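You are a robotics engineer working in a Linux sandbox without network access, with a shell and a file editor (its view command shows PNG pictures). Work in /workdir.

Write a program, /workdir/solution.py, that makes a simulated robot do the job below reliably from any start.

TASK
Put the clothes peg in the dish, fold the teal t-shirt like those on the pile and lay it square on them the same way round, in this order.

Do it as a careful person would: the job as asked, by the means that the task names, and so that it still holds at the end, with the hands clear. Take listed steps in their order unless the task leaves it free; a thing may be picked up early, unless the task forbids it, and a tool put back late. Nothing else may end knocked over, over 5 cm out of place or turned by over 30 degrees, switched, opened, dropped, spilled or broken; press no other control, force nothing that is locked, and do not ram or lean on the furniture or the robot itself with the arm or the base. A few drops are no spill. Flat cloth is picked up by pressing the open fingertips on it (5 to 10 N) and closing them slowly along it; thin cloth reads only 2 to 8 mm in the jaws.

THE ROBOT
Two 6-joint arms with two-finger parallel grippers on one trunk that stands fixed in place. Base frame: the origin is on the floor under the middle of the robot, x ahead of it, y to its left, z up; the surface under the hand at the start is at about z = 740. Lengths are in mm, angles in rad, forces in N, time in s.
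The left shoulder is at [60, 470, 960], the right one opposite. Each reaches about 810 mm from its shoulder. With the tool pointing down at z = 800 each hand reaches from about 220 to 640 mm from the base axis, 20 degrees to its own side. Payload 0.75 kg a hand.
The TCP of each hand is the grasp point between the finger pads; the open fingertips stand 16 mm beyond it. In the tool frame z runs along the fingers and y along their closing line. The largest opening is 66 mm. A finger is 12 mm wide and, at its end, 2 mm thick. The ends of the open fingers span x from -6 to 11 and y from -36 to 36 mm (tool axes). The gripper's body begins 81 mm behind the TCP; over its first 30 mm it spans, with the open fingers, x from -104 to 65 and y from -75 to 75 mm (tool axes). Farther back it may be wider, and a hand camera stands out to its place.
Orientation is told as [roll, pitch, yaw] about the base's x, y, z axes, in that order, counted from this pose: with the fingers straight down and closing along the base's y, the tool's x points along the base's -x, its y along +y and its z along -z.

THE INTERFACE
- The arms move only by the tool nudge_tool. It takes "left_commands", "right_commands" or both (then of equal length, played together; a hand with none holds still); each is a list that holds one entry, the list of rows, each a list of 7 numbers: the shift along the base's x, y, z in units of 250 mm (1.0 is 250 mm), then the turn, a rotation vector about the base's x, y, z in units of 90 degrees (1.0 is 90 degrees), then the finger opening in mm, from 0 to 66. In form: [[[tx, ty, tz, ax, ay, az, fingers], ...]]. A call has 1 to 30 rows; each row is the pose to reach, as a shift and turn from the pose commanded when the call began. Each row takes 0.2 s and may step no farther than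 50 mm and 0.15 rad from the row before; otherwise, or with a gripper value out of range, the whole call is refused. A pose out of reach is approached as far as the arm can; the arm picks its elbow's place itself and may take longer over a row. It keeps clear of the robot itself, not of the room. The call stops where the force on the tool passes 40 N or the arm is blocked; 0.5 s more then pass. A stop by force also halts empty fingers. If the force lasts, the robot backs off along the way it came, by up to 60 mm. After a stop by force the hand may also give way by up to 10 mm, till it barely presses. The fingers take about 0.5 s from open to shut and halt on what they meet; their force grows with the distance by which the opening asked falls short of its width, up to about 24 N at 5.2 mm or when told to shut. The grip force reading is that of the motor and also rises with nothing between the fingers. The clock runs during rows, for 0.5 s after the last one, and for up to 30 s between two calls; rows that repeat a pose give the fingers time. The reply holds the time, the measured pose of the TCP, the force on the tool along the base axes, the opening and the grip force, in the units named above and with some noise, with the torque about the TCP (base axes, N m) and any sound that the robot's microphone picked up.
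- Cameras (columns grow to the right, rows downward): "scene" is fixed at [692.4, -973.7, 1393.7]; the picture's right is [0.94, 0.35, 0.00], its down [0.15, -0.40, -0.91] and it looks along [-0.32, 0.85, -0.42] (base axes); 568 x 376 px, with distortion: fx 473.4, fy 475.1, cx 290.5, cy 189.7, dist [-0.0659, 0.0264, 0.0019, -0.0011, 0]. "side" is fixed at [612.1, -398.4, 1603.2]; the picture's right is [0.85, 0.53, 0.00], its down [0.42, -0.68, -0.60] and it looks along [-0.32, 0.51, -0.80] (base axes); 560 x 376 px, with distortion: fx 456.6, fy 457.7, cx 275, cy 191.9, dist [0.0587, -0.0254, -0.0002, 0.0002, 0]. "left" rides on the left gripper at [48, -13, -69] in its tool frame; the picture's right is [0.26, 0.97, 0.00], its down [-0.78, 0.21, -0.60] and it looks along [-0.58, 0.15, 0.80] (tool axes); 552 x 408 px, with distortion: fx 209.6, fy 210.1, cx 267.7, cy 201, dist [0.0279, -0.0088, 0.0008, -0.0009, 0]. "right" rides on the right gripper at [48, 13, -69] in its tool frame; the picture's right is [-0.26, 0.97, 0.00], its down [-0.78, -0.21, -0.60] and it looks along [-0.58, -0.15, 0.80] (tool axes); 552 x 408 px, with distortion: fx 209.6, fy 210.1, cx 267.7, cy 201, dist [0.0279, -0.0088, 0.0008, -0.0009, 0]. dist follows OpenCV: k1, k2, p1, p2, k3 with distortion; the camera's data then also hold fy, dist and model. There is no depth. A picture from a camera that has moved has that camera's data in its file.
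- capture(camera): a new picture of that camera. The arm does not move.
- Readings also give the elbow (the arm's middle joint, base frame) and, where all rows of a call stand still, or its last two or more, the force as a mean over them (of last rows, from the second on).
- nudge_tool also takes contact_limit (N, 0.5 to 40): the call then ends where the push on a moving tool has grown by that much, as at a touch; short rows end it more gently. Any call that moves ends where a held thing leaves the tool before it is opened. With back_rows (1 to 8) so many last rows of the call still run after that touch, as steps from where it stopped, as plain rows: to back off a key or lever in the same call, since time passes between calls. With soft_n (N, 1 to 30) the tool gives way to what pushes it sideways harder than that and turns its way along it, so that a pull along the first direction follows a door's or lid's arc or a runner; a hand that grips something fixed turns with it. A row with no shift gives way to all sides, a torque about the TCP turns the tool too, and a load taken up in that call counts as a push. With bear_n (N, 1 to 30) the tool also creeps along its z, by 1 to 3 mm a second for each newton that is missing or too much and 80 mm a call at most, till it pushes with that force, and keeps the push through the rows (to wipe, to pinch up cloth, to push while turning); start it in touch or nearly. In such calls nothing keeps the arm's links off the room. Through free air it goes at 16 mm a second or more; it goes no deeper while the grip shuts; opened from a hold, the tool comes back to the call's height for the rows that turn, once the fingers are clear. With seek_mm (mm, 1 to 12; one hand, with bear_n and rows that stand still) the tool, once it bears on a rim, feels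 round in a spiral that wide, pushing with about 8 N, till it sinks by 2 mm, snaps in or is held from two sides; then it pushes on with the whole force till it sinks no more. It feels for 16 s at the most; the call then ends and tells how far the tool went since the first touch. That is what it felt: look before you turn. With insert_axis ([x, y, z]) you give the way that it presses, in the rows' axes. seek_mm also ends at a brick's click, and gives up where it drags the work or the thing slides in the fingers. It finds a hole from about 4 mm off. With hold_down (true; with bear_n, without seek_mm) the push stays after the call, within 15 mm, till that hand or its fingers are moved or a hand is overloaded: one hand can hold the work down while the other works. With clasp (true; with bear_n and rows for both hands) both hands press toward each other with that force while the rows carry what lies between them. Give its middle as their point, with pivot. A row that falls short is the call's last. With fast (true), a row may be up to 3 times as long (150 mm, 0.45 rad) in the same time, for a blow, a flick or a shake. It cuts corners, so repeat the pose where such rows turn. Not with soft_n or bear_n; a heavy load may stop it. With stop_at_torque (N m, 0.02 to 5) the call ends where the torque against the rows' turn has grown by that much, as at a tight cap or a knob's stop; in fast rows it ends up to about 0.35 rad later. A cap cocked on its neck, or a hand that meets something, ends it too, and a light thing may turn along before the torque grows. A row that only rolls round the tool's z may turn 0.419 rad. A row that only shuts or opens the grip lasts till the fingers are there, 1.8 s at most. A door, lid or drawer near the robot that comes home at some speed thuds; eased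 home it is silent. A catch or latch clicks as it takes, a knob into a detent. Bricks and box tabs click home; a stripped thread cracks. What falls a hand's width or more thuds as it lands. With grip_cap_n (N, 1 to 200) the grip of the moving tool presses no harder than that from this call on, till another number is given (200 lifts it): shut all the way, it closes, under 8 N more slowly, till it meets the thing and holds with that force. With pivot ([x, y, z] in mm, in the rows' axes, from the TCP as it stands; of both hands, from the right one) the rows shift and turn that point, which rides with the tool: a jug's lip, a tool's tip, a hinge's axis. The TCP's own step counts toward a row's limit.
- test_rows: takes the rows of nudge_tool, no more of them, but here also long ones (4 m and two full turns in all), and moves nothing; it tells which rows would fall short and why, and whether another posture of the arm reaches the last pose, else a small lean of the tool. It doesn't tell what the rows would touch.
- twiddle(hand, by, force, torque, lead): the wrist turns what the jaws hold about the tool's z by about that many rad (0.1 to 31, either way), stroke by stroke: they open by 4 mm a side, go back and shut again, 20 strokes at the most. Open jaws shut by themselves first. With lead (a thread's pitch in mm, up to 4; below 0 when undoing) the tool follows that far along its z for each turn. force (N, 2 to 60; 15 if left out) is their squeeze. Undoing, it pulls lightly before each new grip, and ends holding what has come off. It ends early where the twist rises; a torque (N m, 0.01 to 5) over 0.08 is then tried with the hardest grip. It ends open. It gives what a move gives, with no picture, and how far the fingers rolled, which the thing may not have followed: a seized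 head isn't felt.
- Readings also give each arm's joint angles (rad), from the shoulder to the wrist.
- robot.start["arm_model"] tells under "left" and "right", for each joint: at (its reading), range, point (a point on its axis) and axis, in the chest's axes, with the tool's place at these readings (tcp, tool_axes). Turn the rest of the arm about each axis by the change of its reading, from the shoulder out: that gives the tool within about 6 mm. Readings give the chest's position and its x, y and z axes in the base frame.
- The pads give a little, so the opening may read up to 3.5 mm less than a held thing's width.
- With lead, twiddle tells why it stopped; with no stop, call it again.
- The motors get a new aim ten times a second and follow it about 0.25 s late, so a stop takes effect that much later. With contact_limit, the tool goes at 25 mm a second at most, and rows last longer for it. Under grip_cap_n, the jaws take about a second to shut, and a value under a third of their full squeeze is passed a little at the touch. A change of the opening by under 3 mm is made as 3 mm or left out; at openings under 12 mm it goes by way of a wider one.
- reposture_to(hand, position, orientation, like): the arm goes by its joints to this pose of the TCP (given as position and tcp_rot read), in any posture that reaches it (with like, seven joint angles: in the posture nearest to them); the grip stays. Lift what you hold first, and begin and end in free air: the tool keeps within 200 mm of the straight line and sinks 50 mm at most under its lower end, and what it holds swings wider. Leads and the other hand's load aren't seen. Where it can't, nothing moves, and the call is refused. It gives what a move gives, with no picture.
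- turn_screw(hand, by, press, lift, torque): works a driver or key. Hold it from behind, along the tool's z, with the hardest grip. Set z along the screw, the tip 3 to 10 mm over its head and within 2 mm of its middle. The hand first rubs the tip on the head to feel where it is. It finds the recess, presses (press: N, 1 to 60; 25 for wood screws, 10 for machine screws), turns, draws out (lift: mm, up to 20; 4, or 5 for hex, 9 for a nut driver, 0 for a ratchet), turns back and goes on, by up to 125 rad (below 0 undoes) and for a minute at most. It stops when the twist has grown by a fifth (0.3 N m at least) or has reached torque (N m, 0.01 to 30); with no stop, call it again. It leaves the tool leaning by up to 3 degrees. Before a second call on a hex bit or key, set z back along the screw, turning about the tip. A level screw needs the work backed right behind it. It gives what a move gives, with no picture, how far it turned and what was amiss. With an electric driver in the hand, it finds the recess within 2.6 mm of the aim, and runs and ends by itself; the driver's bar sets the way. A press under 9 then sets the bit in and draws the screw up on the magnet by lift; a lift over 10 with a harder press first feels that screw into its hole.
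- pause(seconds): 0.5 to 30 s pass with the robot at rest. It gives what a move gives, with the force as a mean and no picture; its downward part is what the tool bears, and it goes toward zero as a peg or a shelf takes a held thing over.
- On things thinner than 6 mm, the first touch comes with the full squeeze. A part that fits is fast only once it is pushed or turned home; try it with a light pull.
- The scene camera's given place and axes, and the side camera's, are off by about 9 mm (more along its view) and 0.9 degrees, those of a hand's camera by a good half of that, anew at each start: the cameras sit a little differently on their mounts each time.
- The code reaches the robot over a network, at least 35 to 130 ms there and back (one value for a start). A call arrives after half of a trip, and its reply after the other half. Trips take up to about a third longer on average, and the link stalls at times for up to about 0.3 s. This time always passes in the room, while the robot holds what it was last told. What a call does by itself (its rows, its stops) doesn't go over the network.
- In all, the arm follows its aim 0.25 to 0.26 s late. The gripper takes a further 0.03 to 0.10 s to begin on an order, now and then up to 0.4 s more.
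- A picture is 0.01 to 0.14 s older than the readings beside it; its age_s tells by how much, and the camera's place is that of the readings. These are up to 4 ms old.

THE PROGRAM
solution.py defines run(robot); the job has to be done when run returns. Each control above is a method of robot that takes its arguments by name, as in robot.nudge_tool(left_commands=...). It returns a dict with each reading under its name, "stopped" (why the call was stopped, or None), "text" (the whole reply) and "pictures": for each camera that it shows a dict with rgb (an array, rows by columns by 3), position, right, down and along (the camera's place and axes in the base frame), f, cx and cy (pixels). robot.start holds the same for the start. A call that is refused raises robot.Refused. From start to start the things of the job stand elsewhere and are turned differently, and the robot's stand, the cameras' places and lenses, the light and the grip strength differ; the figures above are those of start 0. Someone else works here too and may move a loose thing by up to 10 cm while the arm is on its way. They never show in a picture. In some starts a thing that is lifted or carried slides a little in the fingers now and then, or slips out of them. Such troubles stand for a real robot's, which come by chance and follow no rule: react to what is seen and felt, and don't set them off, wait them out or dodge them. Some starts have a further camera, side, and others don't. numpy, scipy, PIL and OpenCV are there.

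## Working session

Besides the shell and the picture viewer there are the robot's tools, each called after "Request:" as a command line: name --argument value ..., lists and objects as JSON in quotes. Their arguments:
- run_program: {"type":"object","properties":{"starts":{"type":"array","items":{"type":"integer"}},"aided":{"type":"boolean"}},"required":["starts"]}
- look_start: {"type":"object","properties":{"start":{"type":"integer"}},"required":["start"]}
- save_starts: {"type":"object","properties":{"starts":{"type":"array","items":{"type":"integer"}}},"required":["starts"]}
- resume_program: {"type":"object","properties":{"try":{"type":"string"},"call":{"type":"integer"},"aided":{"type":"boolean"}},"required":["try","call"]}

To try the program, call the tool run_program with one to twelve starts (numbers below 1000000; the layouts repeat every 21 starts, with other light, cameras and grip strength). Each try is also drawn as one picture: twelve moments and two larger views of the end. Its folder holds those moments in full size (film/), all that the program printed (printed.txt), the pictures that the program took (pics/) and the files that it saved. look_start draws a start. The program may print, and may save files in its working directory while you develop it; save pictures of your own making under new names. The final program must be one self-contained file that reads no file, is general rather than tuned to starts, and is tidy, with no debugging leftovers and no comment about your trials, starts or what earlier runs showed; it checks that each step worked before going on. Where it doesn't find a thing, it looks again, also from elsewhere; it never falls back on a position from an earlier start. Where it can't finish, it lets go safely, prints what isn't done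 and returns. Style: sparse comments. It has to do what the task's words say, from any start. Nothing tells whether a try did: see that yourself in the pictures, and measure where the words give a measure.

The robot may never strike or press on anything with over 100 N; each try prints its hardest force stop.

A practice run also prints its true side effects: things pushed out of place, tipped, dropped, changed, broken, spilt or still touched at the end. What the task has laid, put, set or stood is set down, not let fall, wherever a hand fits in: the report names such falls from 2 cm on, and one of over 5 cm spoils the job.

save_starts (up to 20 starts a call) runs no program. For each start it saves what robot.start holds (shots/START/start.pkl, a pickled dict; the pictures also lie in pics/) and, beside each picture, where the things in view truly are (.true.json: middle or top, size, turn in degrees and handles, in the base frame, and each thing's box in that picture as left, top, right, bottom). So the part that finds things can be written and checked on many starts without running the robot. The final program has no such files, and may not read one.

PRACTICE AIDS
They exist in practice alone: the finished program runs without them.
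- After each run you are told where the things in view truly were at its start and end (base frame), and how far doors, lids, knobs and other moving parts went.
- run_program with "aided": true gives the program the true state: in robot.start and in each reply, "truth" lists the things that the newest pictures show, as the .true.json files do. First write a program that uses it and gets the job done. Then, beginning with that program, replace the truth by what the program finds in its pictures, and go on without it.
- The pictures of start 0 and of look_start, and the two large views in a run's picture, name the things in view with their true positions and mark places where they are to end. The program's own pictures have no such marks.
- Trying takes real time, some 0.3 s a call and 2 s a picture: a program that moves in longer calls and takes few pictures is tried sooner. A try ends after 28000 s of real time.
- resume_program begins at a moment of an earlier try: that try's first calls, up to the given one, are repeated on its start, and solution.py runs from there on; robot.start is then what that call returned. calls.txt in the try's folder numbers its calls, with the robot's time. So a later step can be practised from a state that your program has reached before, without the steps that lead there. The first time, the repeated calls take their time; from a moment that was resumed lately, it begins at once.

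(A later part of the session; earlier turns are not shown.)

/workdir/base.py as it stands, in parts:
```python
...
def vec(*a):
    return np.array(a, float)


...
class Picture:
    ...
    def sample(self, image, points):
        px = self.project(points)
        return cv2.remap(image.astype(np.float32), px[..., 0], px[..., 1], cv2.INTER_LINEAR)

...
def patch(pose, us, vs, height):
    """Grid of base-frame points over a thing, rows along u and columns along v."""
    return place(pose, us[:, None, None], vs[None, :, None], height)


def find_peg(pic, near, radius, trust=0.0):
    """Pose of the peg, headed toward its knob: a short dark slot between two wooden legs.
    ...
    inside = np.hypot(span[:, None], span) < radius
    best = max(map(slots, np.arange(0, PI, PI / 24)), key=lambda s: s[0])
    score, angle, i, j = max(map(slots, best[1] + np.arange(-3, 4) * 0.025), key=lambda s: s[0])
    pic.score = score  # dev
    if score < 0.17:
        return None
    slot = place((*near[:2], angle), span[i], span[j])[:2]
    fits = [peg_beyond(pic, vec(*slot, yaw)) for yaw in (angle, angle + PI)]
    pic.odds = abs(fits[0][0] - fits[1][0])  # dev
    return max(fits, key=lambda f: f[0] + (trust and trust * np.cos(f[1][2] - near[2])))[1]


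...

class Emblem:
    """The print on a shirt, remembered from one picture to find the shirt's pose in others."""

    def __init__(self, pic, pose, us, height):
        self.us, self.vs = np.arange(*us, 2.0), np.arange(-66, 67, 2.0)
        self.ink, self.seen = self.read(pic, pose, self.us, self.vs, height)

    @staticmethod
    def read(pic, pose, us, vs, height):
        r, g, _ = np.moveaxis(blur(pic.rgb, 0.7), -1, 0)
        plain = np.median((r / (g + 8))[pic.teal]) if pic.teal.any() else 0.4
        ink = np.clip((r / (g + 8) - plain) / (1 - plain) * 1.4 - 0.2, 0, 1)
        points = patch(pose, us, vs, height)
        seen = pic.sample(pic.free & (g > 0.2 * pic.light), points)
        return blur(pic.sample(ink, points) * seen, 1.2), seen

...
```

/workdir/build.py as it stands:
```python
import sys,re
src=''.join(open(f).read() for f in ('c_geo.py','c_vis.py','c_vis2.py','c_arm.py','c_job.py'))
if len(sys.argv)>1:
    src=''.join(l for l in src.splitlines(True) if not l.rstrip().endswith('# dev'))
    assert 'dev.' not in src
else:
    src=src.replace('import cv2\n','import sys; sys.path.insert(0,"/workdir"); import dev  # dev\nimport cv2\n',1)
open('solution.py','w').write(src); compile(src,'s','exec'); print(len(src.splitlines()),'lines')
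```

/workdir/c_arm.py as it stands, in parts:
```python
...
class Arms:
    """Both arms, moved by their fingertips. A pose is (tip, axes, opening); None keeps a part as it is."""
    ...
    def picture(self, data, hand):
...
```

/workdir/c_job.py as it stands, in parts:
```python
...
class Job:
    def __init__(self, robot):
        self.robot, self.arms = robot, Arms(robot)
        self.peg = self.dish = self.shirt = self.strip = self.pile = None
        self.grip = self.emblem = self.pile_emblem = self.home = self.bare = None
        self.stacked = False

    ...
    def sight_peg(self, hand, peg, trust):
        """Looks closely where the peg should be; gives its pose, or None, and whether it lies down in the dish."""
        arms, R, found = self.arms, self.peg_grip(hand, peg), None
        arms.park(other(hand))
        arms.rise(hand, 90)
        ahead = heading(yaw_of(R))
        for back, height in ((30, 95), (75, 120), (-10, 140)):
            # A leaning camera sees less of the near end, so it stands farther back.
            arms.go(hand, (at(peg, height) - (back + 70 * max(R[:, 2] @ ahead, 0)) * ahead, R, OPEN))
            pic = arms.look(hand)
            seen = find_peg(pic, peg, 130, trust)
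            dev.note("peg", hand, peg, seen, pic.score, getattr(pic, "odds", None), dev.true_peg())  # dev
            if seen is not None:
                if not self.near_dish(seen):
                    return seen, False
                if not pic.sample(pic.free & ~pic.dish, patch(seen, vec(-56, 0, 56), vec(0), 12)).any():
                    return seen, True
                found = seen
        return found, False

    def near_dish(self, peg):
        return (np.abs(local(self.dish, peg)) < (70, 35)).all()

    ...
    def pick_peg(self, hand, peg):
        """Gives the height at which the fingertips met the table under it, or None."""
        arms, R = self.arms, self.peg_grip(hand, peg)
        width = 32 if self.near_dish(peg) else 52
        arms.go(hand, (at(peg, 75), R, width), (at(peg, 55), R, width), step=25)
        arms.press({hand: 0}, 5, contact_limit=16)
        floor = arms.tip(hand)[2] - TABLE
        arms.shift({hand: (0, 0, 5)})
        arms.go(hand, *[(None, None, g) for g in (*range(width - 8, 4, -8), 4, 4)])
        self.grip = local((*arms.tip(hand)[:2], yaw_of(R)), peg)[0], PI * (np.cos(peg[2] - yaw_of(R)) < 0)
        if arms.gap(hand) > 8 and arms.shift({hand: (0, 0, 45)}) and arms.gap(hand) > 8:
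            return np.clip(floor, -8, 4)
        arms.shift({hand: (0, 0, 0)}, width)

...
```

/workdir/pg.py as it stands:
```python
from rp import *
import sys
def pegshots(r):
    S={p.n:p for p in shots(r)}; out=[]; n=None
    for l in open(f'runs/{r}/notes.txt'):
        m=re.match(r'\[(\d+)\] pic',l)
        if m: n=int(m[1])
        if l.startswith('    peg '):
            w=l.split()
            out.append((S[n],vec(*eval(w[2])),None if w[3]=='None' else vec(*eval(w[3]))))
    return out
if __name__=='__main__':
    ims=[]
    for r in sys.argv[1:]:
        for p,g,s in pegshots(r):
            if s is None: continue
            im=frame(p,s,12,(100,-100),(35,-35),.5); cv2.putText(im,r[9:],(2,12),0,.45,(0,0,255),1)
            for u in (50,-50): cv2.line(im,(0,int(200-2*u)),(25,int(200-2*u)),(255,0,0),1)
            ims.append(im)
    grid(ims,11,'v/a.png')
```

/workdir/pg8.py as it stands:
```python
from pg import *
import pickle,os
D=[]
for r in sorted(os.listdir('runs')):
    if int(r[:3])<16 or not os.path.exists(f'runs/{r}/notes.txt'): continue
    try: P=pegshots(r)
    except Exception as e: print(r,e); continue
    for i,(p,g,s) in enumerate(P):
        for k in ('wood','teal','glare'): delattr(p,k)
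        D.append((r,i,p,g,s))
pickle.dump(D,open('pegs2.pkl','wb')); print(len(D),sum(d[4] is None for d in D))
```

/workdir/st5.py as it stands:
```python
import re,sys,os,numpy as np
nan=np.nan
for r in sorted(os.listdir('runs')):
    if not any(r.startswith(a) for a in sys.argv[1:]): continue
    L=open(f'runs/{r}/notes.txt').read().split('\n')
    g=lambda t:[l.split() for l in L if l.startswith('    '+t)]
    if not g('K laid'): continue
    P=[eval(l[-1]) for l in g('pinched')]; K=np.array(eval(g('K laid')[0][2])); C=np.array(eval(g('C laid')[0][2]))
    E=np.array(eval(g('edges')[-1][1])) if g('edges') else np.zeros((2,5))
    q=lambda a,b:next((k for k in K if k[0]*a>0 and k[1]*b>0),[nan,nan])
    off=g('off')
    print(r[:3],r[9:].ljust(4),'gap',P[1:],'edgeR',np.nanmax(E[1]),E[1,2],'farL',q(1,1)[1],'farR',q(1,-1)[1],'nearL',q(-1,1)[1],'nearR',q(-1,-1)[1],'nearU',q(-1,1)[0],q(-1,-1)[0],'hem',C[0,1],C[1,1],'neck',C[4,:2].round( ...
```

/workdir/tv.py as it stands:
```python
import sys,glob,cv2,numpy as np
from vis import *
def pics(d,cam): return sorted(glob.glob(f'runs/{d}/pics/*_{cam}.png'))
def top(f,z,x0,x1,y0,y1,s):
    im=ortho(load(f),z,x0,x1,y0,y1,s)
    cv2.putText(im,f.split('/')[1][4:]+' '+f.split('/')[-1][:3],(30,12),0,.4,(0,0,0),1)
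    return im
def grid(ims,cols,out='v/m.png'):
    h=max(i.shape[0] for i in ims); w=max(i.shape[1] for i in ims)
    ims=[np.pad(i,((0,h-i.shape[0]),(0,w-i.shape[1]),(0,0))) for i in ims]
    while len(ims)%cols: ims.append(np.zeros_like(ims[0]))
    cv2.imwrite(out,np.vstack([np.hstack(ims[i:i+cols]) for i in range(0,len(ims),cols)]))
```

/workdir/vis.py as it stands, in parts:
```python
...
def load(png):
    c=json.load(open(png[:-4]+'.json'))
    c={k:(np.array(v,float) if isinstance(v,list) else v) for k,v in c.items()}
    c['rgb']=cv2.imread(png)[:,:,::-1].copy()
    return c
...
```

Request:
run_program --starts '[110,138,52,143,160,161,162,163,164,165,166,168]' --aided true

```text
start 110: the program ran to its end; ended at 59 s after 36 calls; force stops 0; side effects: none; picture: runs/027_start110/film.png
truly, at the start (base frame, mm): clothes peg middle [334.0, -154.0, 748.0], turned 2.0 degrees; class dish top [545.0, 460.0, 745.0], turned -90.0 degrees; teal t-shirt middle [468.0, 90.0, 742.0], its own corners (two of the hem, then the upper outer ends) [[237.0, 257.0, 742.0], [237.0, -76.0, 742.0], [583.0, -162.0, 743.0], [583.0, 342.0, 743.0]], the middle of its top edge [671.0, 90.0, 742.0], 100% lying open; folded teal t-shirt middle [357.0, 435.0, 771.0], turned -91.0 degrees; folded teal t-shirt middle [355.0, 437.0, 750.0], turned -94.0 degrees; dish middle [545.0, 460.0, 755.0], turned -90.0 degrees
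truly, at the end (base frame, mm): clothes peg middle [536.0, 456.0, 753.0], turned -88.0 degrees; class dish top [542.0, 461.0, 745.0], turned -88.0 degrees; teal t-shirt middle [468.0, 90.0, 742.0], its own corners (two of the hem, then the upper outer ends) [[237.0, 257.0, 742.0], [237.0, -76.0, 742.0], [583.0, -162.0, 743.0], [583.0, 342.0, 743.0]], the middle of its top edge [671.0, 90.0, 742.0], 100% lying open; dish middle [542.0, 461.0, 755.0], turned -88.0 degrees; folded teal t-shirt middle [357.0, 435.0, 771.0], turned -91.0 degrees; folded teal t-shirt middle [355.0, 437.0, 750.0], turned -94.0 degrees; flavour card middle [255.0, -410.0, 773.0], turned -90.0 degrees; napkin middle [440.0, -330.0, 755.0], its own corners [[436.0, -238.0, 741.0], [396.0, -324.0, 741.0], [435.0, -487.0, 741.0], [569.0, -301.0, 741.0]], 31% lying open; iced petit four middle [277.0, -530.0, 764.0], turned -96.0 degrees; iced petit four middle [277.0, -607.0, 763.0], turned -92.0 degrees; sample plate middle [277.0, -645.0, 743.0], turned -90.0 degrees; iced petit four middle [277.0, -684.0, 763.0], turned -86.0 degrees

start 138: the program ran to its end; ended at 32 s after 19 calls; force stops 0; side effects: none; picture: runs/027_start138/film.png
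truly, at the start (base frame, mm): clothes peg middle [272.0, -132.0, 748.0], turned -128.0 degrees; class dish top [495.0, 460.0, 745.0], turned -90.0 degrees; teal t-shirt middle [418.0, 90.0, 742.0], its own corners (two of the hem, then the upper outer ends) [[187.0, 256.0, 742.0], [187.0, -77.0, 742.0], [533.0, -163.0, 743.0], [533.0, 342.0, 743.0]], the middle of its top edge [621.0, 90.0, 742.0], 100% lying open; dish middle [495.0, 460.0, 755.0], turned -90.0 degrees; folded teal t-shirt middle [309.0, 424.0, 771.0], turned -89.0 degrees; folded teal t-shirt middle [307.0, 428.0, 750.0], turned -91.0 degrees; napkin middle [390.0, -330.0, 755.0], its own corners [[386.0, -238.0, 741.0], [346.0, -324.0, 741.0], [384.0, -487.0, 741.0], [519.0, -301.0, 741.0]], 31% lying open
truly, at the end (base frame, mm): clothes peg middle [483.0, 458.0, 753.0], turned -90.0 degrees; class dish top [488.0, 461.0, 745.0], turned -87.0 degrees; teal t-shirt middle [418.0, 90.0, 742.0], its own corners (two of the hem, then the upper outer ends) [[187.0, 256.0, 742.0], [187.0, -77.0, 742.0], [533.0, -163.0, 743.0], [533.0, 342.0, 743.0]], the middle of its top edge [621.0, 90.0, 742.0], 100% lying open; dish middle [488.0, 461.0, 755.0], turned -87.0 degrees; folded teal t-shirt middle [309.0, 424.0, 771.0], turned -89.0 degrees; folded teal t-shirt middle [307.0, 428.0, 750.0], turned -91.0 degrees; napkin middle [390.0, -330.0, 755.0], its own corners [[386.0, -238.0, 741.0], [346.0, -324.0, 741.0], [384.0, -487.0, 741.0], [519.0, -301.0, 741.0]], 31% lying open; flavour card middle [205.0, -410.0, 773.0], turned -90.0 degrees; iced petit four middle [227.0, -530.0, 764.0], turned -96.0 degrees; iced petit four middle [227.0, -607.0, 763.0], turned -92.0 degrees; sample plate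 middle [227.0, -645.0, 743.0], turned -90.0 degrees; iced petit four middle [227.0, -684.0, 763.0], turned -86.0 degrees

start 52: the program ran to its end; ended at 52 s after 35 calls; force stops 0; side effects: none; picture: runs/027_start52/film.png
truly, at the start (base frame, mm): clothes peg middle [293.0, -223.0, 748.0], turned -11.0 degrees; class dish top [545.0, 460.0, 745.0], turned -90.0 degrees; teal t-shirt middle [468.0, 90.0, 742.0], its own corners (two of the hem, then the upper outer ends) [[237.0, 256.0, 742.0], [237.0, -77.0, 742.0], [583.0, -163.0, 743.0], [583.0, 342.0, 743.0]], the middle of its top edge [671.0, 90.0, 742.0], 100% lying open; folded teal t-shirt middle [348.0, 486.0, 771.0], turned -89.0 degrees; napkin middle [440.0, -330.0, 755.0], its own corners [[436.0, -238.0, 741.0], [396.0, -324.0, 741.0], [434.0, -487.0, 741.0], [569.0, -301.0, 741.0]], 31% lying open; folded teal t-shirt middle [346.0, 490.0, 750.0], turned -91.0 degrees; dish middle [545.0, 460.0, 755.0], turned -90.0 degrees; flavour card middle [255.0, -410.0, 773.0], turned -90.0 degrees
truly, at the end (base frame, mm): clothes peg middle [538.0, 461.0, 753.0], turned -90.0 degrees; class dish top [544.0, 460.0, 745.0], turned -88.0 degrees; teal t-shirt middle [468.0, 90.0, 742.0], its own corners (two of the hem, then the upper outer ends) [[237.0, 256.0, 742.0], [237.0, -77.0, 742.0], [583.0, -163.0, 743.0], [583.0, 342.0, 743.0]], the middle of its top edge [671.0, 90.0, 742.0], 100% lying open; dish middle [544.0, 460.0, 755.0], turned -88.0 degrees; folded teal t-shirt middle [348.0, 486.0, 771.0], turned -89.0 degrees; folded teal t-shirt middle [346.0, 490.0, 750.0], turned -91.0 degrees; flavour card middle [255.0, -410.0, 773.0], turned -90.0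 degrees; napkin middle [440.0, -330.0, 755.0], its own corners [[436.0, -238.0, 741.0], [396.0, -324.0, 741.0], [434.0, -487.0, 741.0], [569.0, -301.0, 741.0]], 31% lying open; iced petit four middle [277.0, -530.0, 764.0], turned -96.0 degrees; iced petit four middle [277.0, -607.0, 763.0], turned -92.0 degrees; sample plate middle [277.0, -645.0, 743.0], turned -90.0 degrees; iced petit four middle [277.0, -684.0, 763.0], turned -86.0 degrees
truly, parts that move: door lever turns from 0 (shut) to 40 (open) degrees: -0 at the start, -0 to -0 on the way, -0 at the end

start 143: the program ran to its end; ended at 59 s after 39 calls; force stops 0; side effects: none; picture: runs/027_start143/film.png
truly, at the start (base frame, mm): clothes peg middle [385.0, -154.0, 748.0], turned -93.0 degrees; class dish top [545.0, 460.0, 745.0], turned -90.0 degrees; teal t-shirt middle [468.0, 90.0, 742.0], its own corners (two of the hem, then the upper outer ends) [[237.0, 256.0, 742.0], [237.0, -77.0, 742.0], [583.0, -163.0, 743.0], [583.0, 342.0, 743.0]], the middle of its top edge [671.0, 90.0, 742.0], 100% lying open; folded teal t-shirt middle [351.0, 416.0, 771.0], turned -89.0 degrees; folded teal t-shirt middle [349.0, 420.0, 750.0], turned -92.0 degrees; dish middle [545.0, 460.0, 755.0], turned -90.0 degrees
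truly, at the end (base frame, mm): clothes peg middle [543.0, 458.0, 753.0], turned -90.0 degrees; class dish top [547.0, 460.0, 745.0], turned -90.0 degrees; teal t-shirt middle [468.0, 90.0, 742.0], its own corners (two of the hem, then the upper outer ends) [[237.0, 256.0, 742.0], [237.0, -77.0, 742.0], [583.0, -163.0, 743.0], [583.0, 342.0, 743.0]], the middle of its top edge [671.0, 90.0, 742.0], 100% lying open; dish middle [547.0, 460.0, 755.0], turned -90.0 degrees; folded teal t-shirt middle [351.0, 416.0, 771.0], turned -89.0 degrees; folded teal t-shirt middle [349.0, 420.0, 750.0], turned -92.0 degrees; flavour card middle [255.0, -410.0, 773.0], turned -90.0 degrees; napkin middle [440.0, -330.0, 755.0], its own corners [[436.0, -238.0, 741.0], [396.0, -324.0, 741.0], [434.0, -487.0, 741.0], [569.0, -301.0, 741.0]], 31% lying open; iced petit four middle [277.0, -530.0, 764.0], turned -96.0 degrees; iced petit four middle [277.0, -607.0, 763.0], turned -92.0 degrees; sample plate middle [277.0, -645.0, 743.0], turned -90.0 degrees; iced petit four middle [277.0, -684.0, 763.0], turned -86.0 degrees

start 160: the program ran to its end; ended at 57 s after 37 calls; force stops 0; side effects: none; picture: runs/027_start160/film.png
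truly, at the start (base frame, mm): clothes peg middle [287.0, -173.0, 748.0], turned -17.0 degrees; class dish top [495.0, 460.0, 745.0], turned -90.0 degrees; teal t-shirt middle [418.0, 90.0, 742.0], its own corners (two of the hem, then the upper outer ends) [[187.0, 257.0, 742.0], [187.0, -76.0, 742.0], [533.0, -162.0, 743.0], [533.0, 342.0, 743.0]], the middle of its top edge [621.0, 90.0, 742.0], 100% lying open; folded teal t-shirt middle [310.0, 419.0, 771.0], turned -93.0 degrees; folded teal t-shirt middle [308.0, 419.0, 750.0], turned -96.0 degrees; dish middle [495.0, 460.0, 755.0], turned -90.0 degrees; napkin middle [390.0, -330.0, 755.0], its own corners [[386.0, -238.0, 741.0], [346.0, -324.0, 741.0], [385.0, -487.0, 741.0], [519.0, -301.0, 741.0]], 31% lying open
truly, at the end (base frame, mm): clothes peg middle [497.0, 459.0, 753.0], turned -91.0 degrees; class dish top [495.0, 460.0, 745.0], turned -90.0 degrees; teal t-shirt middle [418.0, 90.0, 742.0], its own corners (two of the hem, then the upper outer ends) [[187.0, 257.0, 742.0], [187.0, -76.0, 742.0], [533.0, -162.0, 743.0], [533.0, 342.0, 743.0]], the middle of its top edge [621.0, 90.0, 742.0], 100% lying open; dish middle [495.0, 460.0, 755.0], turned -90.0 degrees; folded teal t-shirt middle [310.0, 419.0, 771.0], turned -93.0 degrees; folded teal t-shirt middle [308.0, 419.0, 750.0], turned -96.0 degrees; napkin middle [390.0, -330.0, 755.0], its own corners [[386.0, -238.0, 741.0], [346.0, -324.0, 741.0], [385.0, -487.0, 741.0], [519.0, -301.0, 741.0]], 31% lying open; flavour card middle [205.0, -410.0, 773.0], turned -90.0 degrees; iced petit four middle [227.0, -530.0, 764.0], turned -96.0 degrees; iced petit four middle [227.0, -607.0, 763.0], turned -92.0 degrees; sample plate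 middle [227.0, -645.0, 743.0], turned -90.0 degrees; iced petit four middle [227.0, -684.0, 763.0], turned -86.0 degrees

start 161: the program ran to its end; ended at 55 s after 37 calls; force stops 0; side effects: none; picture: runs/027_start161/film.png
truly, at the start (base frame, mm): clothes peg middle [283.0, -108.0, 748.0], turned 17.0 degrees; class dish top [545.0, 460.0, 745.0], turned -90.0 degrees; teal t-shirt middle [468.0, 90.0, 742.0], its own corners (two of the hem, then the upper outer ends) [[237.0, 257.0, 742.0], [237.0, -76.0, 742.0], [583.0, -162.0, 743.0], [583.0, 342.0, 743.0]], the middle of its top edge [671.0, 90.0, 742.0], 100% lying open; folded teal t-shirt middle [354.0, 476.0, 771.0], turned -91.0 degrees; folded teal t-shirt middle [352.0, 478.0, 750.0], turned -94.0 degrees; dish middle [545.0, 460.0, 755.0], turned -90.0 degrees; napkin middle [440.0, -330.0, 755.0], its own corners [[436.0, -238.0, 741.0], [396.0, -324.0, 741.0], [435.0, -487.0, 741.0], [569.0, -301.0, 741.0]], 31% lying open
truly, at the end (base frame, mm): clothes peg middle [544.0, 451.0, 753.0], turned -90.0 degrees; class dish top [547.0, 460.0, 745.0], turned -89.0 degrees; teal t-shirt middle [468.0, 90.0, 742.0], its own corners (two of the hem, then the upper outer ends) [[237.0, 257.0, 742.0], [237.0, -76.0, 742.0], [583.0, -162.0, 743.0], [583.0, 342.0, 743.0]], the middle of its top edge [671.0, 90.0, 742.0], 100% lying open; dish middle [547.0, 460.0, 755.0], turned -89.0 degrees; folded teal t-shirt middle [354.0, 476.0, 771.0], turned -91.0 degrees; folded teal t-shirt middle [352.0, 478.0, 750.0], turned -94.0 degrees; flavour card middle [255.0, -410.0, 773.0], turned -90.0 degrees; napkin middle [440.0, -330.0, 755.0], its own corners [[436.0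, -238.0, 741.0], [396.0, -324.0, 741.0], [435.0, -487.0, 741.0], [569.0, -301.0, 741.0]], 31% lying open; iced petit four middle [277.0, -530.0, 764.0], turned -96.0 degrees; iced petit four middle [277.0, -607.0, 763.0], turned -92.0 degrees; sample plate middle [277.0, -645.0, 743.0], turned -90.0 degrees; iced petit four middle [277.0, -684.0, 763.0], turned -86.0 degrees

start 162: the program ran to its end; ended at 54 s after 31 calls; force stops 0; side effects: none; picture: runs/027_start162/film.png
truly, at the start (base frame, mm): clothes peg middle [277.0, -178.0, 748.0], turned 3.0 degrees; class dish top [545.0, 560.0, 745.0], turned -90.0 degrees; teal t-shirt middle [468.0, 190.0, 742.0], its own corners (two of the hem, then the upper outer ends) [[237.0, 357.0, 742.0], [237.0, 24.0, 742.0], [583.0, -62.0, 743.0], [583.0, 442.0, 743.0]], the middle of its top edge [671.0, 190.0, 742.0], 100% lying open; folded teal t-shirt middle [354.0, 558.0, 771.0], turned -89.0 degrees; folded teal t-shirt middle [353.0, 561.0, 750.0], turned -92.0 degrees; napkin middle [440.0, -230.0, 755.0], its own corners [[436.0, -138.0, 741.0], [396.0, -224.0, 741.0], [435.0, -387.0, 741.0], [569.0, -201.0, 741.0]], 31% lying open; dish middle [545.0, 560.0, 755.0], turned -90.0 degrees; flavour card middle [255.0, -310.0, 773.0], turned -90.0 degrees
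truly, at the end (base frame, mm): clothes peg middle [548.0, 557.0, 753.0], turned -89.0 degrees; class dish top [549.0, 560.0, 745.0], turned -90.0 degrees; teal t-shirt middle [468.0, 190.0, 742.0], its own corners (two of the hem, then the upper outer ends) [[237.0, 357.0, 742.0], [237.0, 24.0, 742.0], [583.0, -62.0, 743.0], [583.0, 442.0, 743.0]], the middle of its top edge [671.0, 190.0, 742.0], 100% lying open; dish middle [549.0, 560.0, 755.0], turned -90.0 degrees; folded teal t-shirt middle [354.0, 558.0, 771.0], turned -89.0 degrees; folded teal t-shirt middle [353.0, 561.0, 750.0], turned -92.0 degrees; flavour card middle [255.0, -310.0, 773.0], turned -90.0 degrees; iced petit four middle [277.0, -430.0, 764.0], turned -96.0 degrees; napkin middle [440.0, -230.0, 755.0], its own corners [[436.0, -138.0, 741.0], [396.0, -224.0, 741.0], [435.0, -387.0, 741.0], [569.0, -201.0, 741.0]], 31% lying open; iced petit four middle [277.0, -507.0, 763.0], turned -92.0 degrees; sample plate middle [277.0, -545.0, 743.0], turned -90.0 degrees; iced petit four middle [277.0, -584.0, 763.0], turned -86.0 degrees; iced petit four middle [277.0, -661.0, 763.0], turned -87.0 degrees

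start 163: the program ran to its end; ended at 31 s after 19 calls; force stops 0; side effects: none; picture: runs/027_start163/film.png
truly, at the start (base frame, mm): clothes peg middle [314.0, -108.0, 748.0], turned 164.0 degrees; class dish top [545.0, 460.0, 745.0], turned -90.0 degrees; teal t-shirt middle [468.0, 90.0, 742.0], its own corners (two of the hem, then the upper outer ends) [[237.0, 256.0, 742.0], [237.0, -77.0, 742.0], [583.0, -163.0, 743.0], [583.0, 342.0, 743.0]], the middle of its top edge [671.0, 90.0, 742.0], 100% lying open; folded teal t-shirt middle [351.0, 454.0, 771.0], turned -91.0 degrees; folded teal t-shirt middle [349.0, 456.0, 750.0], turned -93.0 degrees; dish middle [545.0, 460.0, 755.0], turned -90.0 degrees
truly, at the end (base frame, mm): clothes peg middle [543.0, 459.0, 753.0], turned 89.0 degrees; class dish top [544.0, 460.0, 745.0], turned -90.0 degrees; teal t-shirt middle [460.0, 77.0, 742.0], its own corners (two of the hem, then the upper outer ends) [[227.0, 239.0, 742.0], [236.0, -91.0, 746.0], [581.0, -172.0, 742.0], [570.0, 332.0, 742.0]], the middle of its top edge [663.0, 81.0, 742.0], 100% lying open; dish middle [544.0, 460.0, 755.0], turned -90.0 degrees; folded teal t-shirt middle [351.0, 454.0, 771.0], turned -91.0 degrees; folded teal t-shirt middle [349.0, 456.0, 750.0], turned -93.0 degrees; flavour card middle [255.0, -410.0, 773.0], turned -90.0 degrees; napkin middle [440.0, -330.0, 755.0], its own corners [[436.0, -238.0, 741.0], [396.0, -324.0, 741.0], [434.0, -487.0, 741.0], [569.0, -301.0, 741.0]], 31% lying open; iced petit four middle [277.0, -530.0, 764.0], turned -96.0 degrees; iced petit four middle [277.0, -607.0, 763.0], turned -92.0 degrees; sample plate middle [277.0, -645.0, 743.0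], turned -90.0 degrees; iced petit four middle [277.0, -684.0, 763.0], turned -86.0 degrees

start 164: the program ran to its end; ended at 60 s after 36 calls; force stops 0; side effects: none; picture: runs/027_start164/film.png
truly, at the start (base frame, mm): clothes peg middle [385.0, -154.0, 748.0], turned -93.0 degrees; class dish top [545.0, 460.0, 745.0], turned -90.0 degrees; teal t-shirt middle [468.0, 90.0, 742.0], its own corners (two of the hem, then the upper outer ends) [[237.0, 256.0, 742.0], [237.0, -77.0, 742.0], [583.0, -163.0, 743.0], [583.0, 342.0, 743.0]], the middle of its top edge [671.0, 90.0, 742.0], 100% lying open; folded teal t-shirt middle [351.0, 416.0, 771.0], turned -89.0 degrees; folded teal t-shirt middle [349.0, 420.0, 750.0], turned -92.0 degrees; dish middle [545.0, 460.0, 755.0], turned -90.0 degrees; napkin middle [440.0, -330.0, 755.0], its own corners [[436.0, -238.0, 741.0], [396.0, -324.0, 741.0], [434.0, -487.0, 741.0], [569.0, -301.0, 741.0]], 31% lying open; flavour card middle [255.0, -410.0, 773.0], turned -90.0 degrees
truly, at the end (base frame, mm): clothes peg middle [540.0, 459.0, 753.0], turned -92.0 degrees; class dish top [545.0, 460.0, 745.0], turned -90.0 degrees; teal t-shirt middle [468.0, 90.0, 742.0], its own corners (two of the hem, then the upper outer ends) [[237.0, 256.0, 742.0], [237.0, -77.0, 742.0], [583.0, -163.0, 743.0], [583.0, 342.0, 743.0]], the middle of its top edge [671.0, 90.0, 742.0], 100% lying open; dish middle [545.0, 460.0, 755.0], turned -90.0 degrees; folded teal t-shirt middle [351.0, 416.0, 771.0], turned -89.0 degrees; folded teal t-shirt middle [349.0, 420.0, 750.0], turned -92.0 degrees; flavour card middle [255.0, -410.0, 773.0], turned -90.0 degrees; napkin middle [440.0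, -330.0, 755.0], its own corners [[436.0, -238.0, 741.0], [396.0, -324.0, 741.0], [434.0, -487.0, 741.0], [569.0, -301.0, 741.0]], 31% lying open; iced petit four middle [277.0, -530.0, 764.0], turned -96.0 degrees; iced petit four middle [277.0, -607.0, 763.0], turned -92.0 degrees; sample plate middle [277.0, -645.0, 743.0], turned -90.0 degrees; iced petit four middle [277.0, -684.0, 763.0], turned -86.0 degrees

start 165: the program ran to its end; ended at 30 s after 17 calls; force stops 0; side effects: none; picture: runs/027_start165/film.png
truly, at the start (base frame, mm): clothes peg middle [266.0, -113.0, 748.0], turned 149.0 degrees; class dish top [495.0, 460.0, 745.0], turned -90.0 degrees; teal t-shirt middle [418.0, 90.0, 742.0], its own corners (two of the hem, then the upper outer ends) [[187.0, 256.0, 742.0], [187.0, -77.0, 742.0], [533.0, -163.0, 743.0], [533.0, 342.0, 743.0]], the middle of its top edge [621.0, 90.0, 742.0], 100% lying open; folded teal t-shirt middle [308.0, 446.0, 771.0], turned -88.0 degrees; folded teal t-shirt middle [306.0, 450.0, 750.0], turned -90.0 degrees; dish middle [495.0, 460.0, 755.0], turned -90.0 degrees; napkin middle [390.0, -330.0, 755.0], its own corners [[386.0, -238.0, 741.0], [346.0, -324.0, 741.0], [384.0, -487.0, 741.0], [519.0, -301.0, 741.0]], 31% lying open; flavour card middle [205.0, -410.0, 773.0], turned -90.0 degrees
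truly, at the end (base frame, mm): clothes peg middle [497.0, 467.0, 753.0], turned 90.0 degrees; class dish top [498.0, 460.0, 745.0], turned -90.0 degrees; teal t-shirt middle [418.0, 90.0, 742.0], its own corners (two of the hem, then the upper outer ends) [[187.0, 256.0, 742.0], [187.0, -76.0, 743.0], [533.0, -163.0, 743.0], [533.0, 342.0, 743.0]], the middle of its top edge [621.0, 90.0, 742.0], 100% lying open; dish middle [498.0, 460.0, 755.0], turned -90.0 degrees; folded teal t-shirt middle [308.0, 446.0, 771.0], turned -88.0 degrees; folded teal t-shirt middle [306.0, 450.0, 750.0], turned -90.0 degrees; napkin middle [390.0, -330.0, 755.0], its own corners [[386.0, -238.0, 741.0], [346.0, -324.0, 741.0], [384.0, -487.0, 741.0], [519.0, -301.0, 741.0]], 31% lying open; flavour card middle [205.0, -410.0, 773.0], turned -90.0 degrees; iced petit four middle [227.0, -530.0, 764.0], turned -96.0 degrees; iced petit four middle [227.0, -607.0, 763.0], turned -92.0 degrees; sample plate middle [227.0, -645.0, 743.0], turned -90.0 degrees; iced petit four middle [227.0, -684.0, 763.0], turned -86.0 degrees

start 166: the program ran to its end; ended at 57 s after 35 calls; force stops 0; side effects: none; picture: runs/027_start166/film.png
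truly, at the start (base frame, mm): clothes peg middle [297.0, -236.0, 748.0], turned -107.0 degrees; class dish top [545.0, 460.0, 745.0], turned -90.0 degrees; teal t-shirt middle [468.0, 90.0, 742.0], its own corners (two of the hem, then the upper outer ends) [[237.0, 256.0, 742.0], [237.0, -77.0, 742.0], [583.0, -163.0, 743.0], [583.0, 342.0, 743.0]], the middle of its top edge [671.0, 90.0, 742.0], 100% lying open; folded teal t-shirt middle [361.0, 459.0, 771.0], turned -90.0 degrees; folded teal t-shirt middle [360.0, 461.0, 750.0], turned -92.0 degrees; dish middle [545.0, 460.0, 755.0], turned -90.0 degrees; napkin middle [440.0, -330.0, 755.0], its own corners [[436.0, -238.0, 741.0], [396.0, -324.0, 741.0], [434.0, -487.0, 741.0], [569.0, -301.0, 741.0]], 31% lying open; flavour card middle [255.0, -410.0, 773.0], turned -90.0 degrees
truly, at the end (base frame, mm): clothes peg middle [549.0, 458.0, 753.0], turned -91.0 degrees; class dish top [549.0, 460.0, 745.0], turned -90.0 degrees; teal t-shirt middle [468.0, 90.0, 742.0], its own corners (two of the hem, then the upper outer ends) [[237.0, 256.0, 742.0], [237.0, -77.0, 742.0], [583.0, -163.0, 743.0], [583.0, 342.0, 743.0]], the middle of its top edge [671.0, 90.0, 742.0], 100% lying open; dish middle [549.0, 460.0, 755.0], turned -90.0 degrees; folded teal t-shirt middle [361.0, 459.0, 771.0], turned -90.0 degrees; folded teal t-shirt middle [360.0, 461.0, 750.0], turned -92.0 degrees; flavour card middle [255.0, -410.0, 773.0], turned -90.0 degrees; napkin middle [440.0, -330.0, 755.0], its own corners [[436.0, -238.0, 741.0], [396.0, -324.0, 741.0], [434.0, -487.0, 741.0], [569.0, -301.0, 741.0]], 31% lying open; iced petit four middle [277.0, -530.0, 764.0], turned -96.0 degrees; iced petit four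 middle [277.0, -607.0, 763.0], turned -92.0 degrees; sample plate middle [277.0, -645.0, 743.0], turned -90.0 degrees; iced petit four middle [277.0, -684.0, 763.0], turned -86.0 degrees

start 168: the program ran to its end; ended at 53 s after 34 calls; force stops 0; side effects: none; picture: runs/027_start168/film.png
truly, at the start (base frame, mm): clothes peg middle [393.0, -178.0, 748.0], turned 162.0 degrees; class dish top [545.0, 460.0, 745.0], turned -90.0 degrees; teal t-shirt middle [468.0, 90.0, 742.0], its own corners (two of the hem, then the upper outer ends) [[237.0, 256.0, 742.0], [237.0, -77.0, 742.0], [583.0, -163.0, 743.0], [583.0, 342.0, 743.0]], the middle of its top edge [671.0, 90.0, 742.0], 100% lying open; folded teal t-shirt middle [361.0, 442.0, 771.0], turned -84.0 degrees; folded teal t-shirt middle [361.0, 448.0, 750.0], turned -87.0 degrees; napkin middle [440.0, -330.0, 755.0], its own corners [[436.0, -238.0, 741.0], [396.0, -324.0, 741.0], [434.0, -487.0, 741.0], [569.0, -301.0, 741.0]], 31% lying open; dish middle [545.0, 460.0, 755.0], turned -90.0 degrees; flavour card middle [255.0, -410.0, 773.0], turned -90.0 degrees
truly, at the end (base frame, mm): clothes peg middle [537.0, 461.0, 753.0], turned 90.0 degrees; class dish top [544.0, 460.0, 745.0], turned -89.0 degrees; teal t-shirt middle [468.0, 90.0, 742.0], its own corners (two of the hem, then the upper outer ends) [[237.0, 256.0, 742.0], [237.0, -77.0, 742.0], [583.0, -163.0, 743.0], [583.0, 342.0, 743.0]], the middle of its top edge [671.0, 90.0, 742.0], 100% lying open; dish middle [544.0, 460.0, 755.0], turned -89.0 degrees; folded teal t-shirt middle [361.0, 442.0, 771.0], turned -84.0 degrees; folded teal t-shirt middle [361.0, 448.0, 750.0], turned -87.0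 degrees; flavour card middle [255.0, -410.0, 773.0], turned -90.0 degrees; napkin middle [440.0, -330.0, 755.0], its own corners [[436.0, -238.0, 741.0], [396.0, -324.0, 741.0], [434.0, -487.0, 741.0], [569.0, -301.0, 741.0]], 31% lying open; iced petit four middle [277.0, -530.0, 764.0], turned -96.0 degrees; iced petit four middle [277.0, -607.0, 763.0], turned -92.0 degrees; sample plate middle [277.0, -645.0, 743.0], turned -90.0 degrees; iced petit four middle [277.0, -684.0, 763.0], turned -86.0 degrees
```

```bash
cd /workdir && grep -v "look\|pic " runs/027_start163/notes.txt | cut -c1-150 | head -12; for r in runs/027_*; do grep -E "^    peg " $r/notes.txt | awk '{printf "%s %.2f o%s | ", substr($2,1,1), $5, $6}'; grep -c "stopp\|touch\|contact" $r/notes.txt; done; python3 pg.py 027_start163 027_start165 027_start138 027_start110 027_start161 027_start143 027_start52 027_start160
```

```text
    survey [236,96,-0.00] [353,462,-0.00] [550,462,1.60] [305,-109,6.0]
[1] park<sight_peg t=4 |r 330,-326,986 lag=0,-4,-6 F=5,3,1 gap=65.9
[2] sight_peg<put_peg_in_dish t=6 |l 251,-83,830 lag=1,-6,5 F=-3,9,1 gap=65.9
    peg left [305,-109,6.0] [317,-106,6.0] 0.64 12 [[314,-108,748,6.0,0]]
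[4] pick_peg<put_peg_in_dish t=8 |l 315,-102,790 lag=1,-4,5 F=-3,10,1 gap=51.4
[5] press<pick_peg t=11 |l 317,-104,744 lag=-0,-2,-1 F=-0,1,4 gap=51.4
[6] press<pick_peg t=11 |l 318,-105,743 lag=-1,-1,-4 F=-2,5,8 gap=51.4
[7] pick_peg<put_peg_in_dish t=12 |l 318,-104,743 lag=-1,-2,1 F=-3,9,5 gap=51.4
[8] pick_peg<put_peg_in_dish t=14 |l 318,-104,743 lag=-1,-2,1 F=-0,3,6 gap=12.9
[9] pick_peg<put_peg_in_dish t=15 |l 316,-99,767 lag=1,-7,22 F=3,-9,-3 gap=12.9
[10] deliver_peg<put_peg_in_dish t=19 |l 482,304,802 lag=2,1,8 F=4,-2,-5 gap=12.9
[11] see_dish<deliver_peg t=21 |l 634,463,884 lag=0,1,6 F=-7,-0,-0 gap=12.9
r 0.87 o18 | l 0.26 o20 | l 0.14 oNone | l 0.27 o1.29 | l 0.46 o18 | 1
l 0.79 o10 | l 0.18 o15 | 1
r 0.83 o12 | l 0.42 o17 | l 0.13 oNone | l 0.23 o13 | 1
r 0.71 o15 | l 0.28 o17 | l 0.17 oNone | l 0.34 o0.30 | l 0.81 o8.3 | 0
r 0.61 o15 | l 0.31 o21 | l 0.16 oNone | l 0.12 oNone | l 0.41 o21 | 0
r 0.69 o22 | l 0.52 o18 | l 0.81 o21 | 0
l 0.64 o12 | l 0.48 o17 | 0
r 0.68 o15 | l 0.36 o18 | l 0.81 o17 | 1
l 0.73 o8.3 | l 0.33 o18 | 0
r 0.80 o15 | l 0.35 o16 | l 0.13 oNone | l 0.10 oNone | l 0.42 o21 | 0
r 0.94 o14 | r 1.19 o12 | l 0.58 o12 | l 0.40 o15 | 0
r 0.81 o18 | l 0.40 o21 | l 0.11 oNone | l 0.16 oNone | l 0.46 o20 | 0
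```

View /workdir/v/a.png

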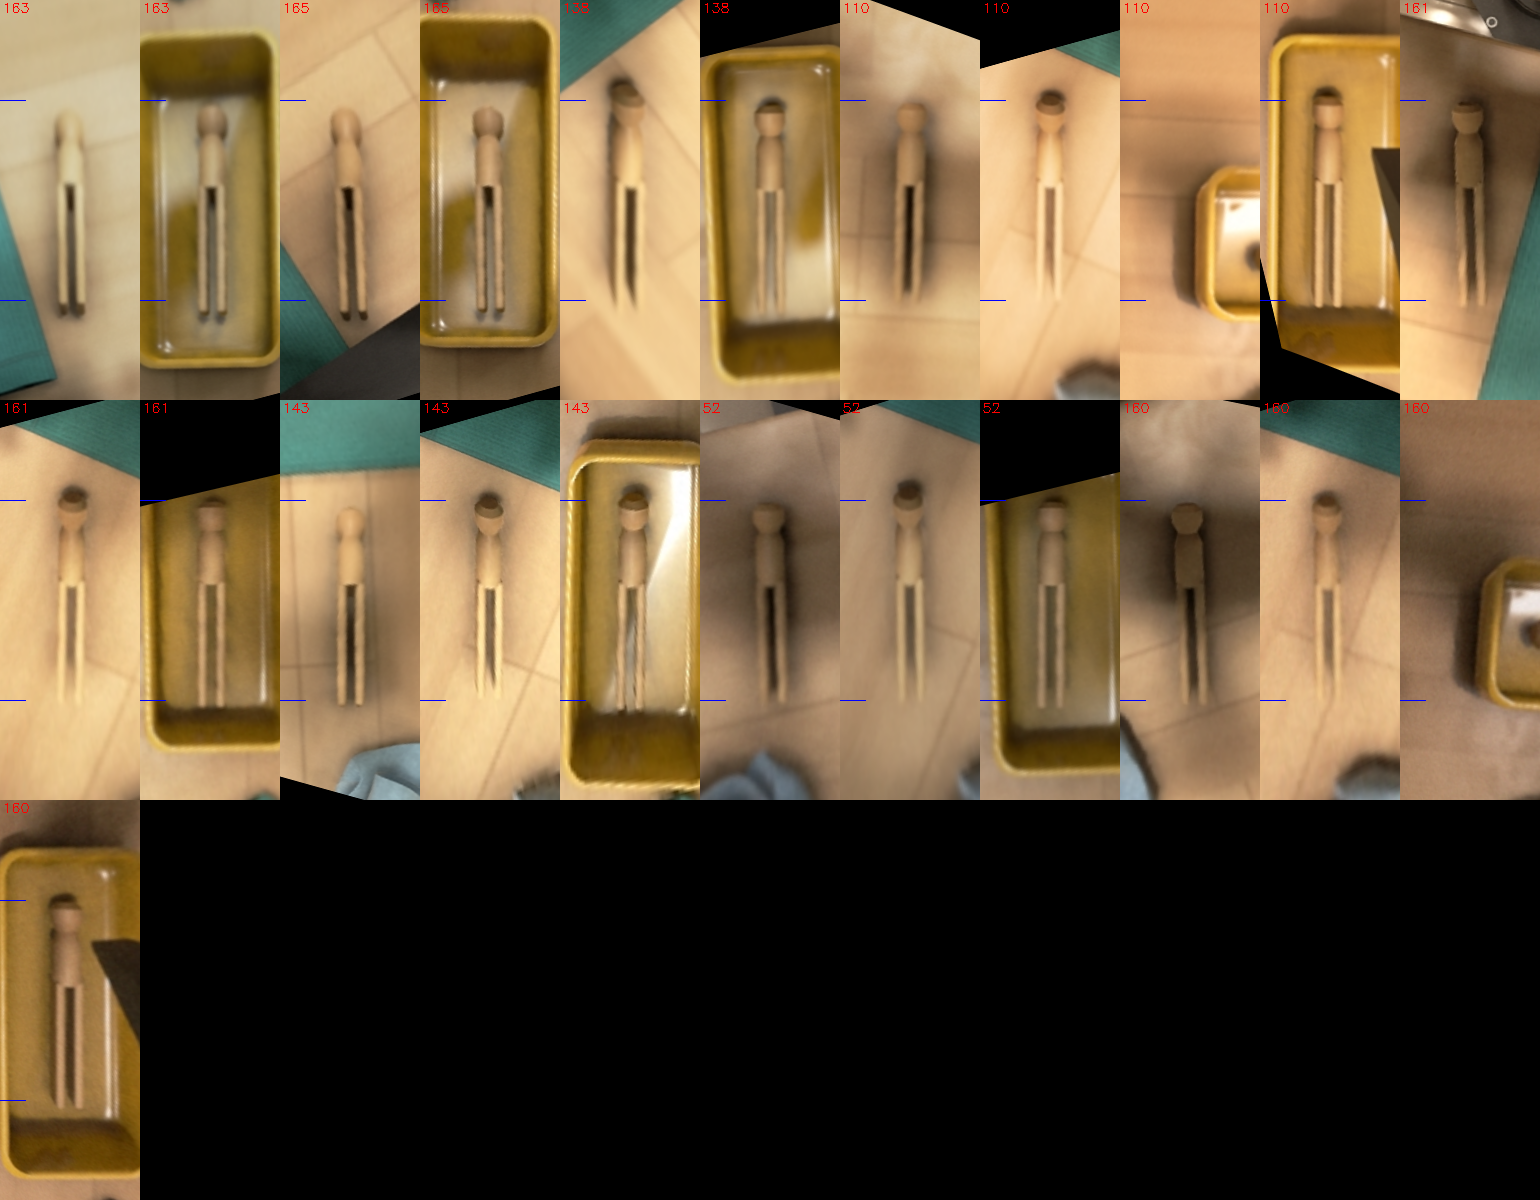

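```bash
cd /workdir && sed -i 's/    pic.odds = abs(fits\[0\]\[0\] - fits\[1\]\[0\])  # dev/    pic.odds = sorted(f[0] for f in fits)[::-1]  # dev/' c_vis2.py && python3 build.py && cp solution.py base.py && python3 pg8.py && cat > pg14.py <<'E'
from rp import *
import pickle
D=pickle.load(open('pegs2.pkl','rb'))
R=[]
for n,(r,i,p,g,s) in enumerate(D):
    q=find_peg(p,g,130,3 if i else 0)
    if q is None: continue
    vs=np.arange(-40,41.)
    taken=(p.sample(p.free&~p.warm|p.dish,patch(q,np.arange(-12,13.,4),vs,2)).mean(0)>.3)&(np.abs(vs)>10)
    R.append((n,p.odds[0],p.score,np.linalg.norm(q[:2]-g[:2]),np.abs(vs[taken]).min(initial=40),q[1]>350))
R=np.array(R)
print(' | '.join(f'{n:.0f} {D[int(n)][0][4:]} {a:.0f} s{b:.2f} d{c:.0f}' for n,a,b,c,_,_ in R[np.argsort(R[:,1])][:16]))
print(np.percentile(R[:,1],[10,25,50,75]))
T=R[R[:,5]==0]; print(len(T),[(D[int(n)][0][9:],int(w)) for n,w in T[:,[0,4]] if w<40])
E
python3 pg14.py
```

```text
1243 lines
226 20
195 start160 7 s0.34 d85 | 184 start110 10 s0.27 d82 | 154 start110 13 s0.34 d40 | 123 start34 14 s0.21 d39 | 97 start34 16 s0.22 d11 | 186 start138 17 s0.78 d13 | 134 start127 18 s0.43 d52 | 142 start138 19 s0.18 d9 | 164 start138 19 s0.83 d74 | 149 start142 19 s0.50 d50 | 213 start166 20 s0.35 d13 | 98 start36 21 s0.94 d15 | 218 start168 21 s1.19 d1 | 141 start138 21 s0.86 d11 | 50 start36 21 s0.94 d9 | 196 start160 21 s0.80 d83
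[21.94342117 25.20376587 27.67967224 30.26876831]
129 [('25', 36), ('130', 35), ('140', 33), ('142', 33), ('130', 35), ('142', 32), ('161', 33), ('163', 32)]
```

```bash
cd /workdir && cat > pg15.py <<'E'
from rp import *
import pickle,json,os
class Rb: pass
o=[]
for f in sorted(glob.glob('shots/*/start.pkl'),key=lambda f:int(f.split('/')[1])):
    rb=Rb(); rb.start=pickle.load(open(f,'rb')); a=Arms(rb)
    p=a.picture(rb.start['pictures']['right'],'right')
    q=find_peg(p,vec(380,-150),260)
    T=[t for g in glob.glob(f[:-9]+'pics/*.true.json') for t in (lambda t:t if isinstance(t,list) else t.get('things',t))(json.load(open(g))) if t['name']=='clothes peg']
    if q is None or not T: o.append(f"{f.split('/')[1]}:None"); continue
    o.append(f"{f.split('/')[1]}:{p.odds[0]:.0f}/{p.odds[1]:.0f} e{np.linalg.norm(q[:2]-T[0]['centre'][:2]):.0f}{'' if np.cos(q[2]-np.radians(T[0]['yaw']+180))>0 else ' FLIP'}")
print(' | '.join(o))
E
python3 pg15.py; rm -f notes.txt
```

```text
0:28/11 e9 | 1:29/13 e10 | 2:27/14 e14 | 3:17/11 e5 | 4:27/11 e8 | 5:25/8 e18 | 6:19/11 e13 | 7:31/15 e5 | 8:20/9 e19 | 9:23/8 e28 | 10:24/15 e15 | 11:28/8 e11 | 12:28/15 e11 | 13:27/10 e9 | 14:25/13 e5 | 15:21/8 e12 | 16:25/18 e6 | 17:28/17 e9 | 18:17/16 e3 | 19:28/11 e9
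```

```bash
cd /workdir && python3 - <<'E'
s=open('c_vis2.py').read()
s=s.replace('''    return max(fits, key=lambda f: f[0] + (trust and trust * np.cos(f[1][2] - near[2])))[1]
''','''    score, pose = max(fits, key=lambda f: f[0] + (trust and trust * np.cos(f[1][2] - near[2])))
    return pose if score > 12 else None
''')
s=s.replace('''class Emblem:''','''def room_beside(pic, peg):
    """How far the table is bare on both sides of the peg's middle."""
    vs = np.r_[-40:-10, 11:41].astype(float)
    taken = pic.sample(pic.free & ~pic.warm | pic.dish, patch(peg, np.arange(-12, 13, 4.0), vs, 2))
    return np.abs(vs[taken.mean(0) > 0.3]).min(initial=40)


class Emblem:''')
open('c_vis2.py','w').write(s)
s=open('c_job.py').read()
s=s.replace('''            if seen is not None:
                if not self.near_dish(seen):
''','''            if seen is not None:
                self.room = room_beside(pic, seen)
                if not self.near_dish(seen):
''')
s=s.replace("        width = 32 if self.near_dish(peg) else 52\n","        width = np.clip(2 * self.room - 28, 32, 52)\n")
s=s.replace("(*range(width - 8, 4, -8), 4, 4)","(*np.arange(width - 8, 4, -8), 4, 4)")
s=s.replace("self.grip = self.emblem =","self.room = self.grip = self.emblem =")
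open('c_job.py','w').write(s)
E
python3 build.py; cp solution.py base.py; grep -h "stopp\|touch\|contact" runs/027_*/notes.txt | cut -c1-220; python3 st5.py 026; grep -A12 "landing left" runs/026_start127/notes.txt | grep -v look | cut -c1-200 | head -5;  grep -E "middle|off |packet|bare|landing|strip" runs/026_start127/notes.txt | grep "^    " | cut -c1-200
```

```text
1252 lines
[27] press<set_peg t=48 |l 540,463,751 lag=0,0,0 F=2,-1,2 gap=12.9 stopped in row 3 (left hand): the force on the tool changed by as much as was asked; the commanded pose now lies on the row's line, as far along as th
[5] press<pick_peg t=12 |l 272,-141,755 lag=0,0,0 F=1,-2,2 gap=51.1 stopped in row 4 (left hand): the force on the tool changed by as much as was asked; the commanded pose now lies on the row's line, as far along as th
[31] press<set_peg t=52 |l 541,466,749 lag=0,0,0 F=0,0,4 gap=12.9 stopped in row 4 (left hand): the force on the tool changed by as much as was asked; the commanded pose now lies on the row's line, as far along as th
[31] press<set_peg t=51 |l 540,472,751 lag=0,0,0 F=2,0,3 gap=12.9 stopped in row 4 (left hand): the force on the tool changed by as much as was asked; the commanded pose now lies on the row's line, as far along as th
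026 127  gap [[3.5, 3.6], [6.8, 6.6]] edgeR 90.0 90.0 farL 114 farR -65 nearL 83 nearR -83 nearU -102 -99 hem 30.0 -28.0 neck [100.  32.] 1.40 0.10 56
026 130  gap [[4.0, 4.0], [6.8, 6.7]] edgeR 97.0 94.0 farL 102 farR -92 nearL 89 nearR -86 nearU -96 -108 hem 24.0 -41.0 neck [103.   7.] 0.84 -1.02 60
026 138  gap [[3.8, 3.4], [7.2, 6.2]] edgeR 87.0 82.0 farL 84 farR -90 nearL 76 nearR -83 nearU -93 -97 hem 12.0 -54.0 neck [103. -10.] 5.3 0.47 56
026 142  gap [[3.4, 3.2], [6.9, 6.2]] edgeR 86.0 84.0 farL 102 farR -75 nearL 85 nearR -85 nearU -108 -108 hem 43 -18 neck [108  15] 1.44 -0.23 57
026 143  gap [[3.7, 3.3], [7.0, 5.9]] edgeR 95 89 farL 94 farR -98 nearL 86 nearR -86 nearU -107 -116 hem 10.0 -77.0 neck [107.  -9.] 0.18 -4.1 68
026 145  gap [[3.4, 3.4], [6.2, 6.2]] edgeR 83.0 83.0 farL 108 farR -91 nearL 81 nearR -80 nearU -98 -106 hem 42.0 -47.0 neck [111.  -0.] 2.2 -3.9 60
026 52   gap [[3.4, 3.0], [6.8, 5.3]] edgeR 89.0 88.0 farL 103 farR -74 nearL 85 nearR -88 nearU -110 -102 hem 24.0 -45.0 neck [98.  3.] 0.47 -0.95 61
    landing left [330,226,0.11] [332,226,0.11] 0.99
[70] sight_landing<bring_pile t=129 |l 394,193,888 lag=2,-4,2 F=-5,4,-1 gap=65.5
[71] sight_landing<bring_pile t=132 |r 269,123,858 lag=2,5,0 F=-5,-11,-0 gap=66.0
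    landing right [330,226,0.11] [324,236,0.10] 0.99
[73] sight_landing<bring_pile t=134 |r 474,-165,886 lag=4,3,4 F=-2,-2,-1 gap=66.0
    strip [226,-15,0.20] [235,-34,0.23] 0.96
    TRUE strip shirt [[225,1.00,742],[234,-46,741],[550,101,741],[584,-17,745]] neck [644,72,742] top 762
    bare [[330,226,0.11],[[-110,-92],[106,92]]]
    landing left [330,226,0.11] [332,226,0.11] 0.99
    landing right [330,226,0.11] [324,236,0.10] 0.99
    middle left [237,-18,0.15] 0.92 81
    middle right [229,-21,0.18] 0.98 86
    off left:1.40 right:0.10 56
    packet [330,226,0.11] [[7.5,17],0.15] 0.87 [[-14,-8.0],[8.0,18]] [324,231,0.13]
```

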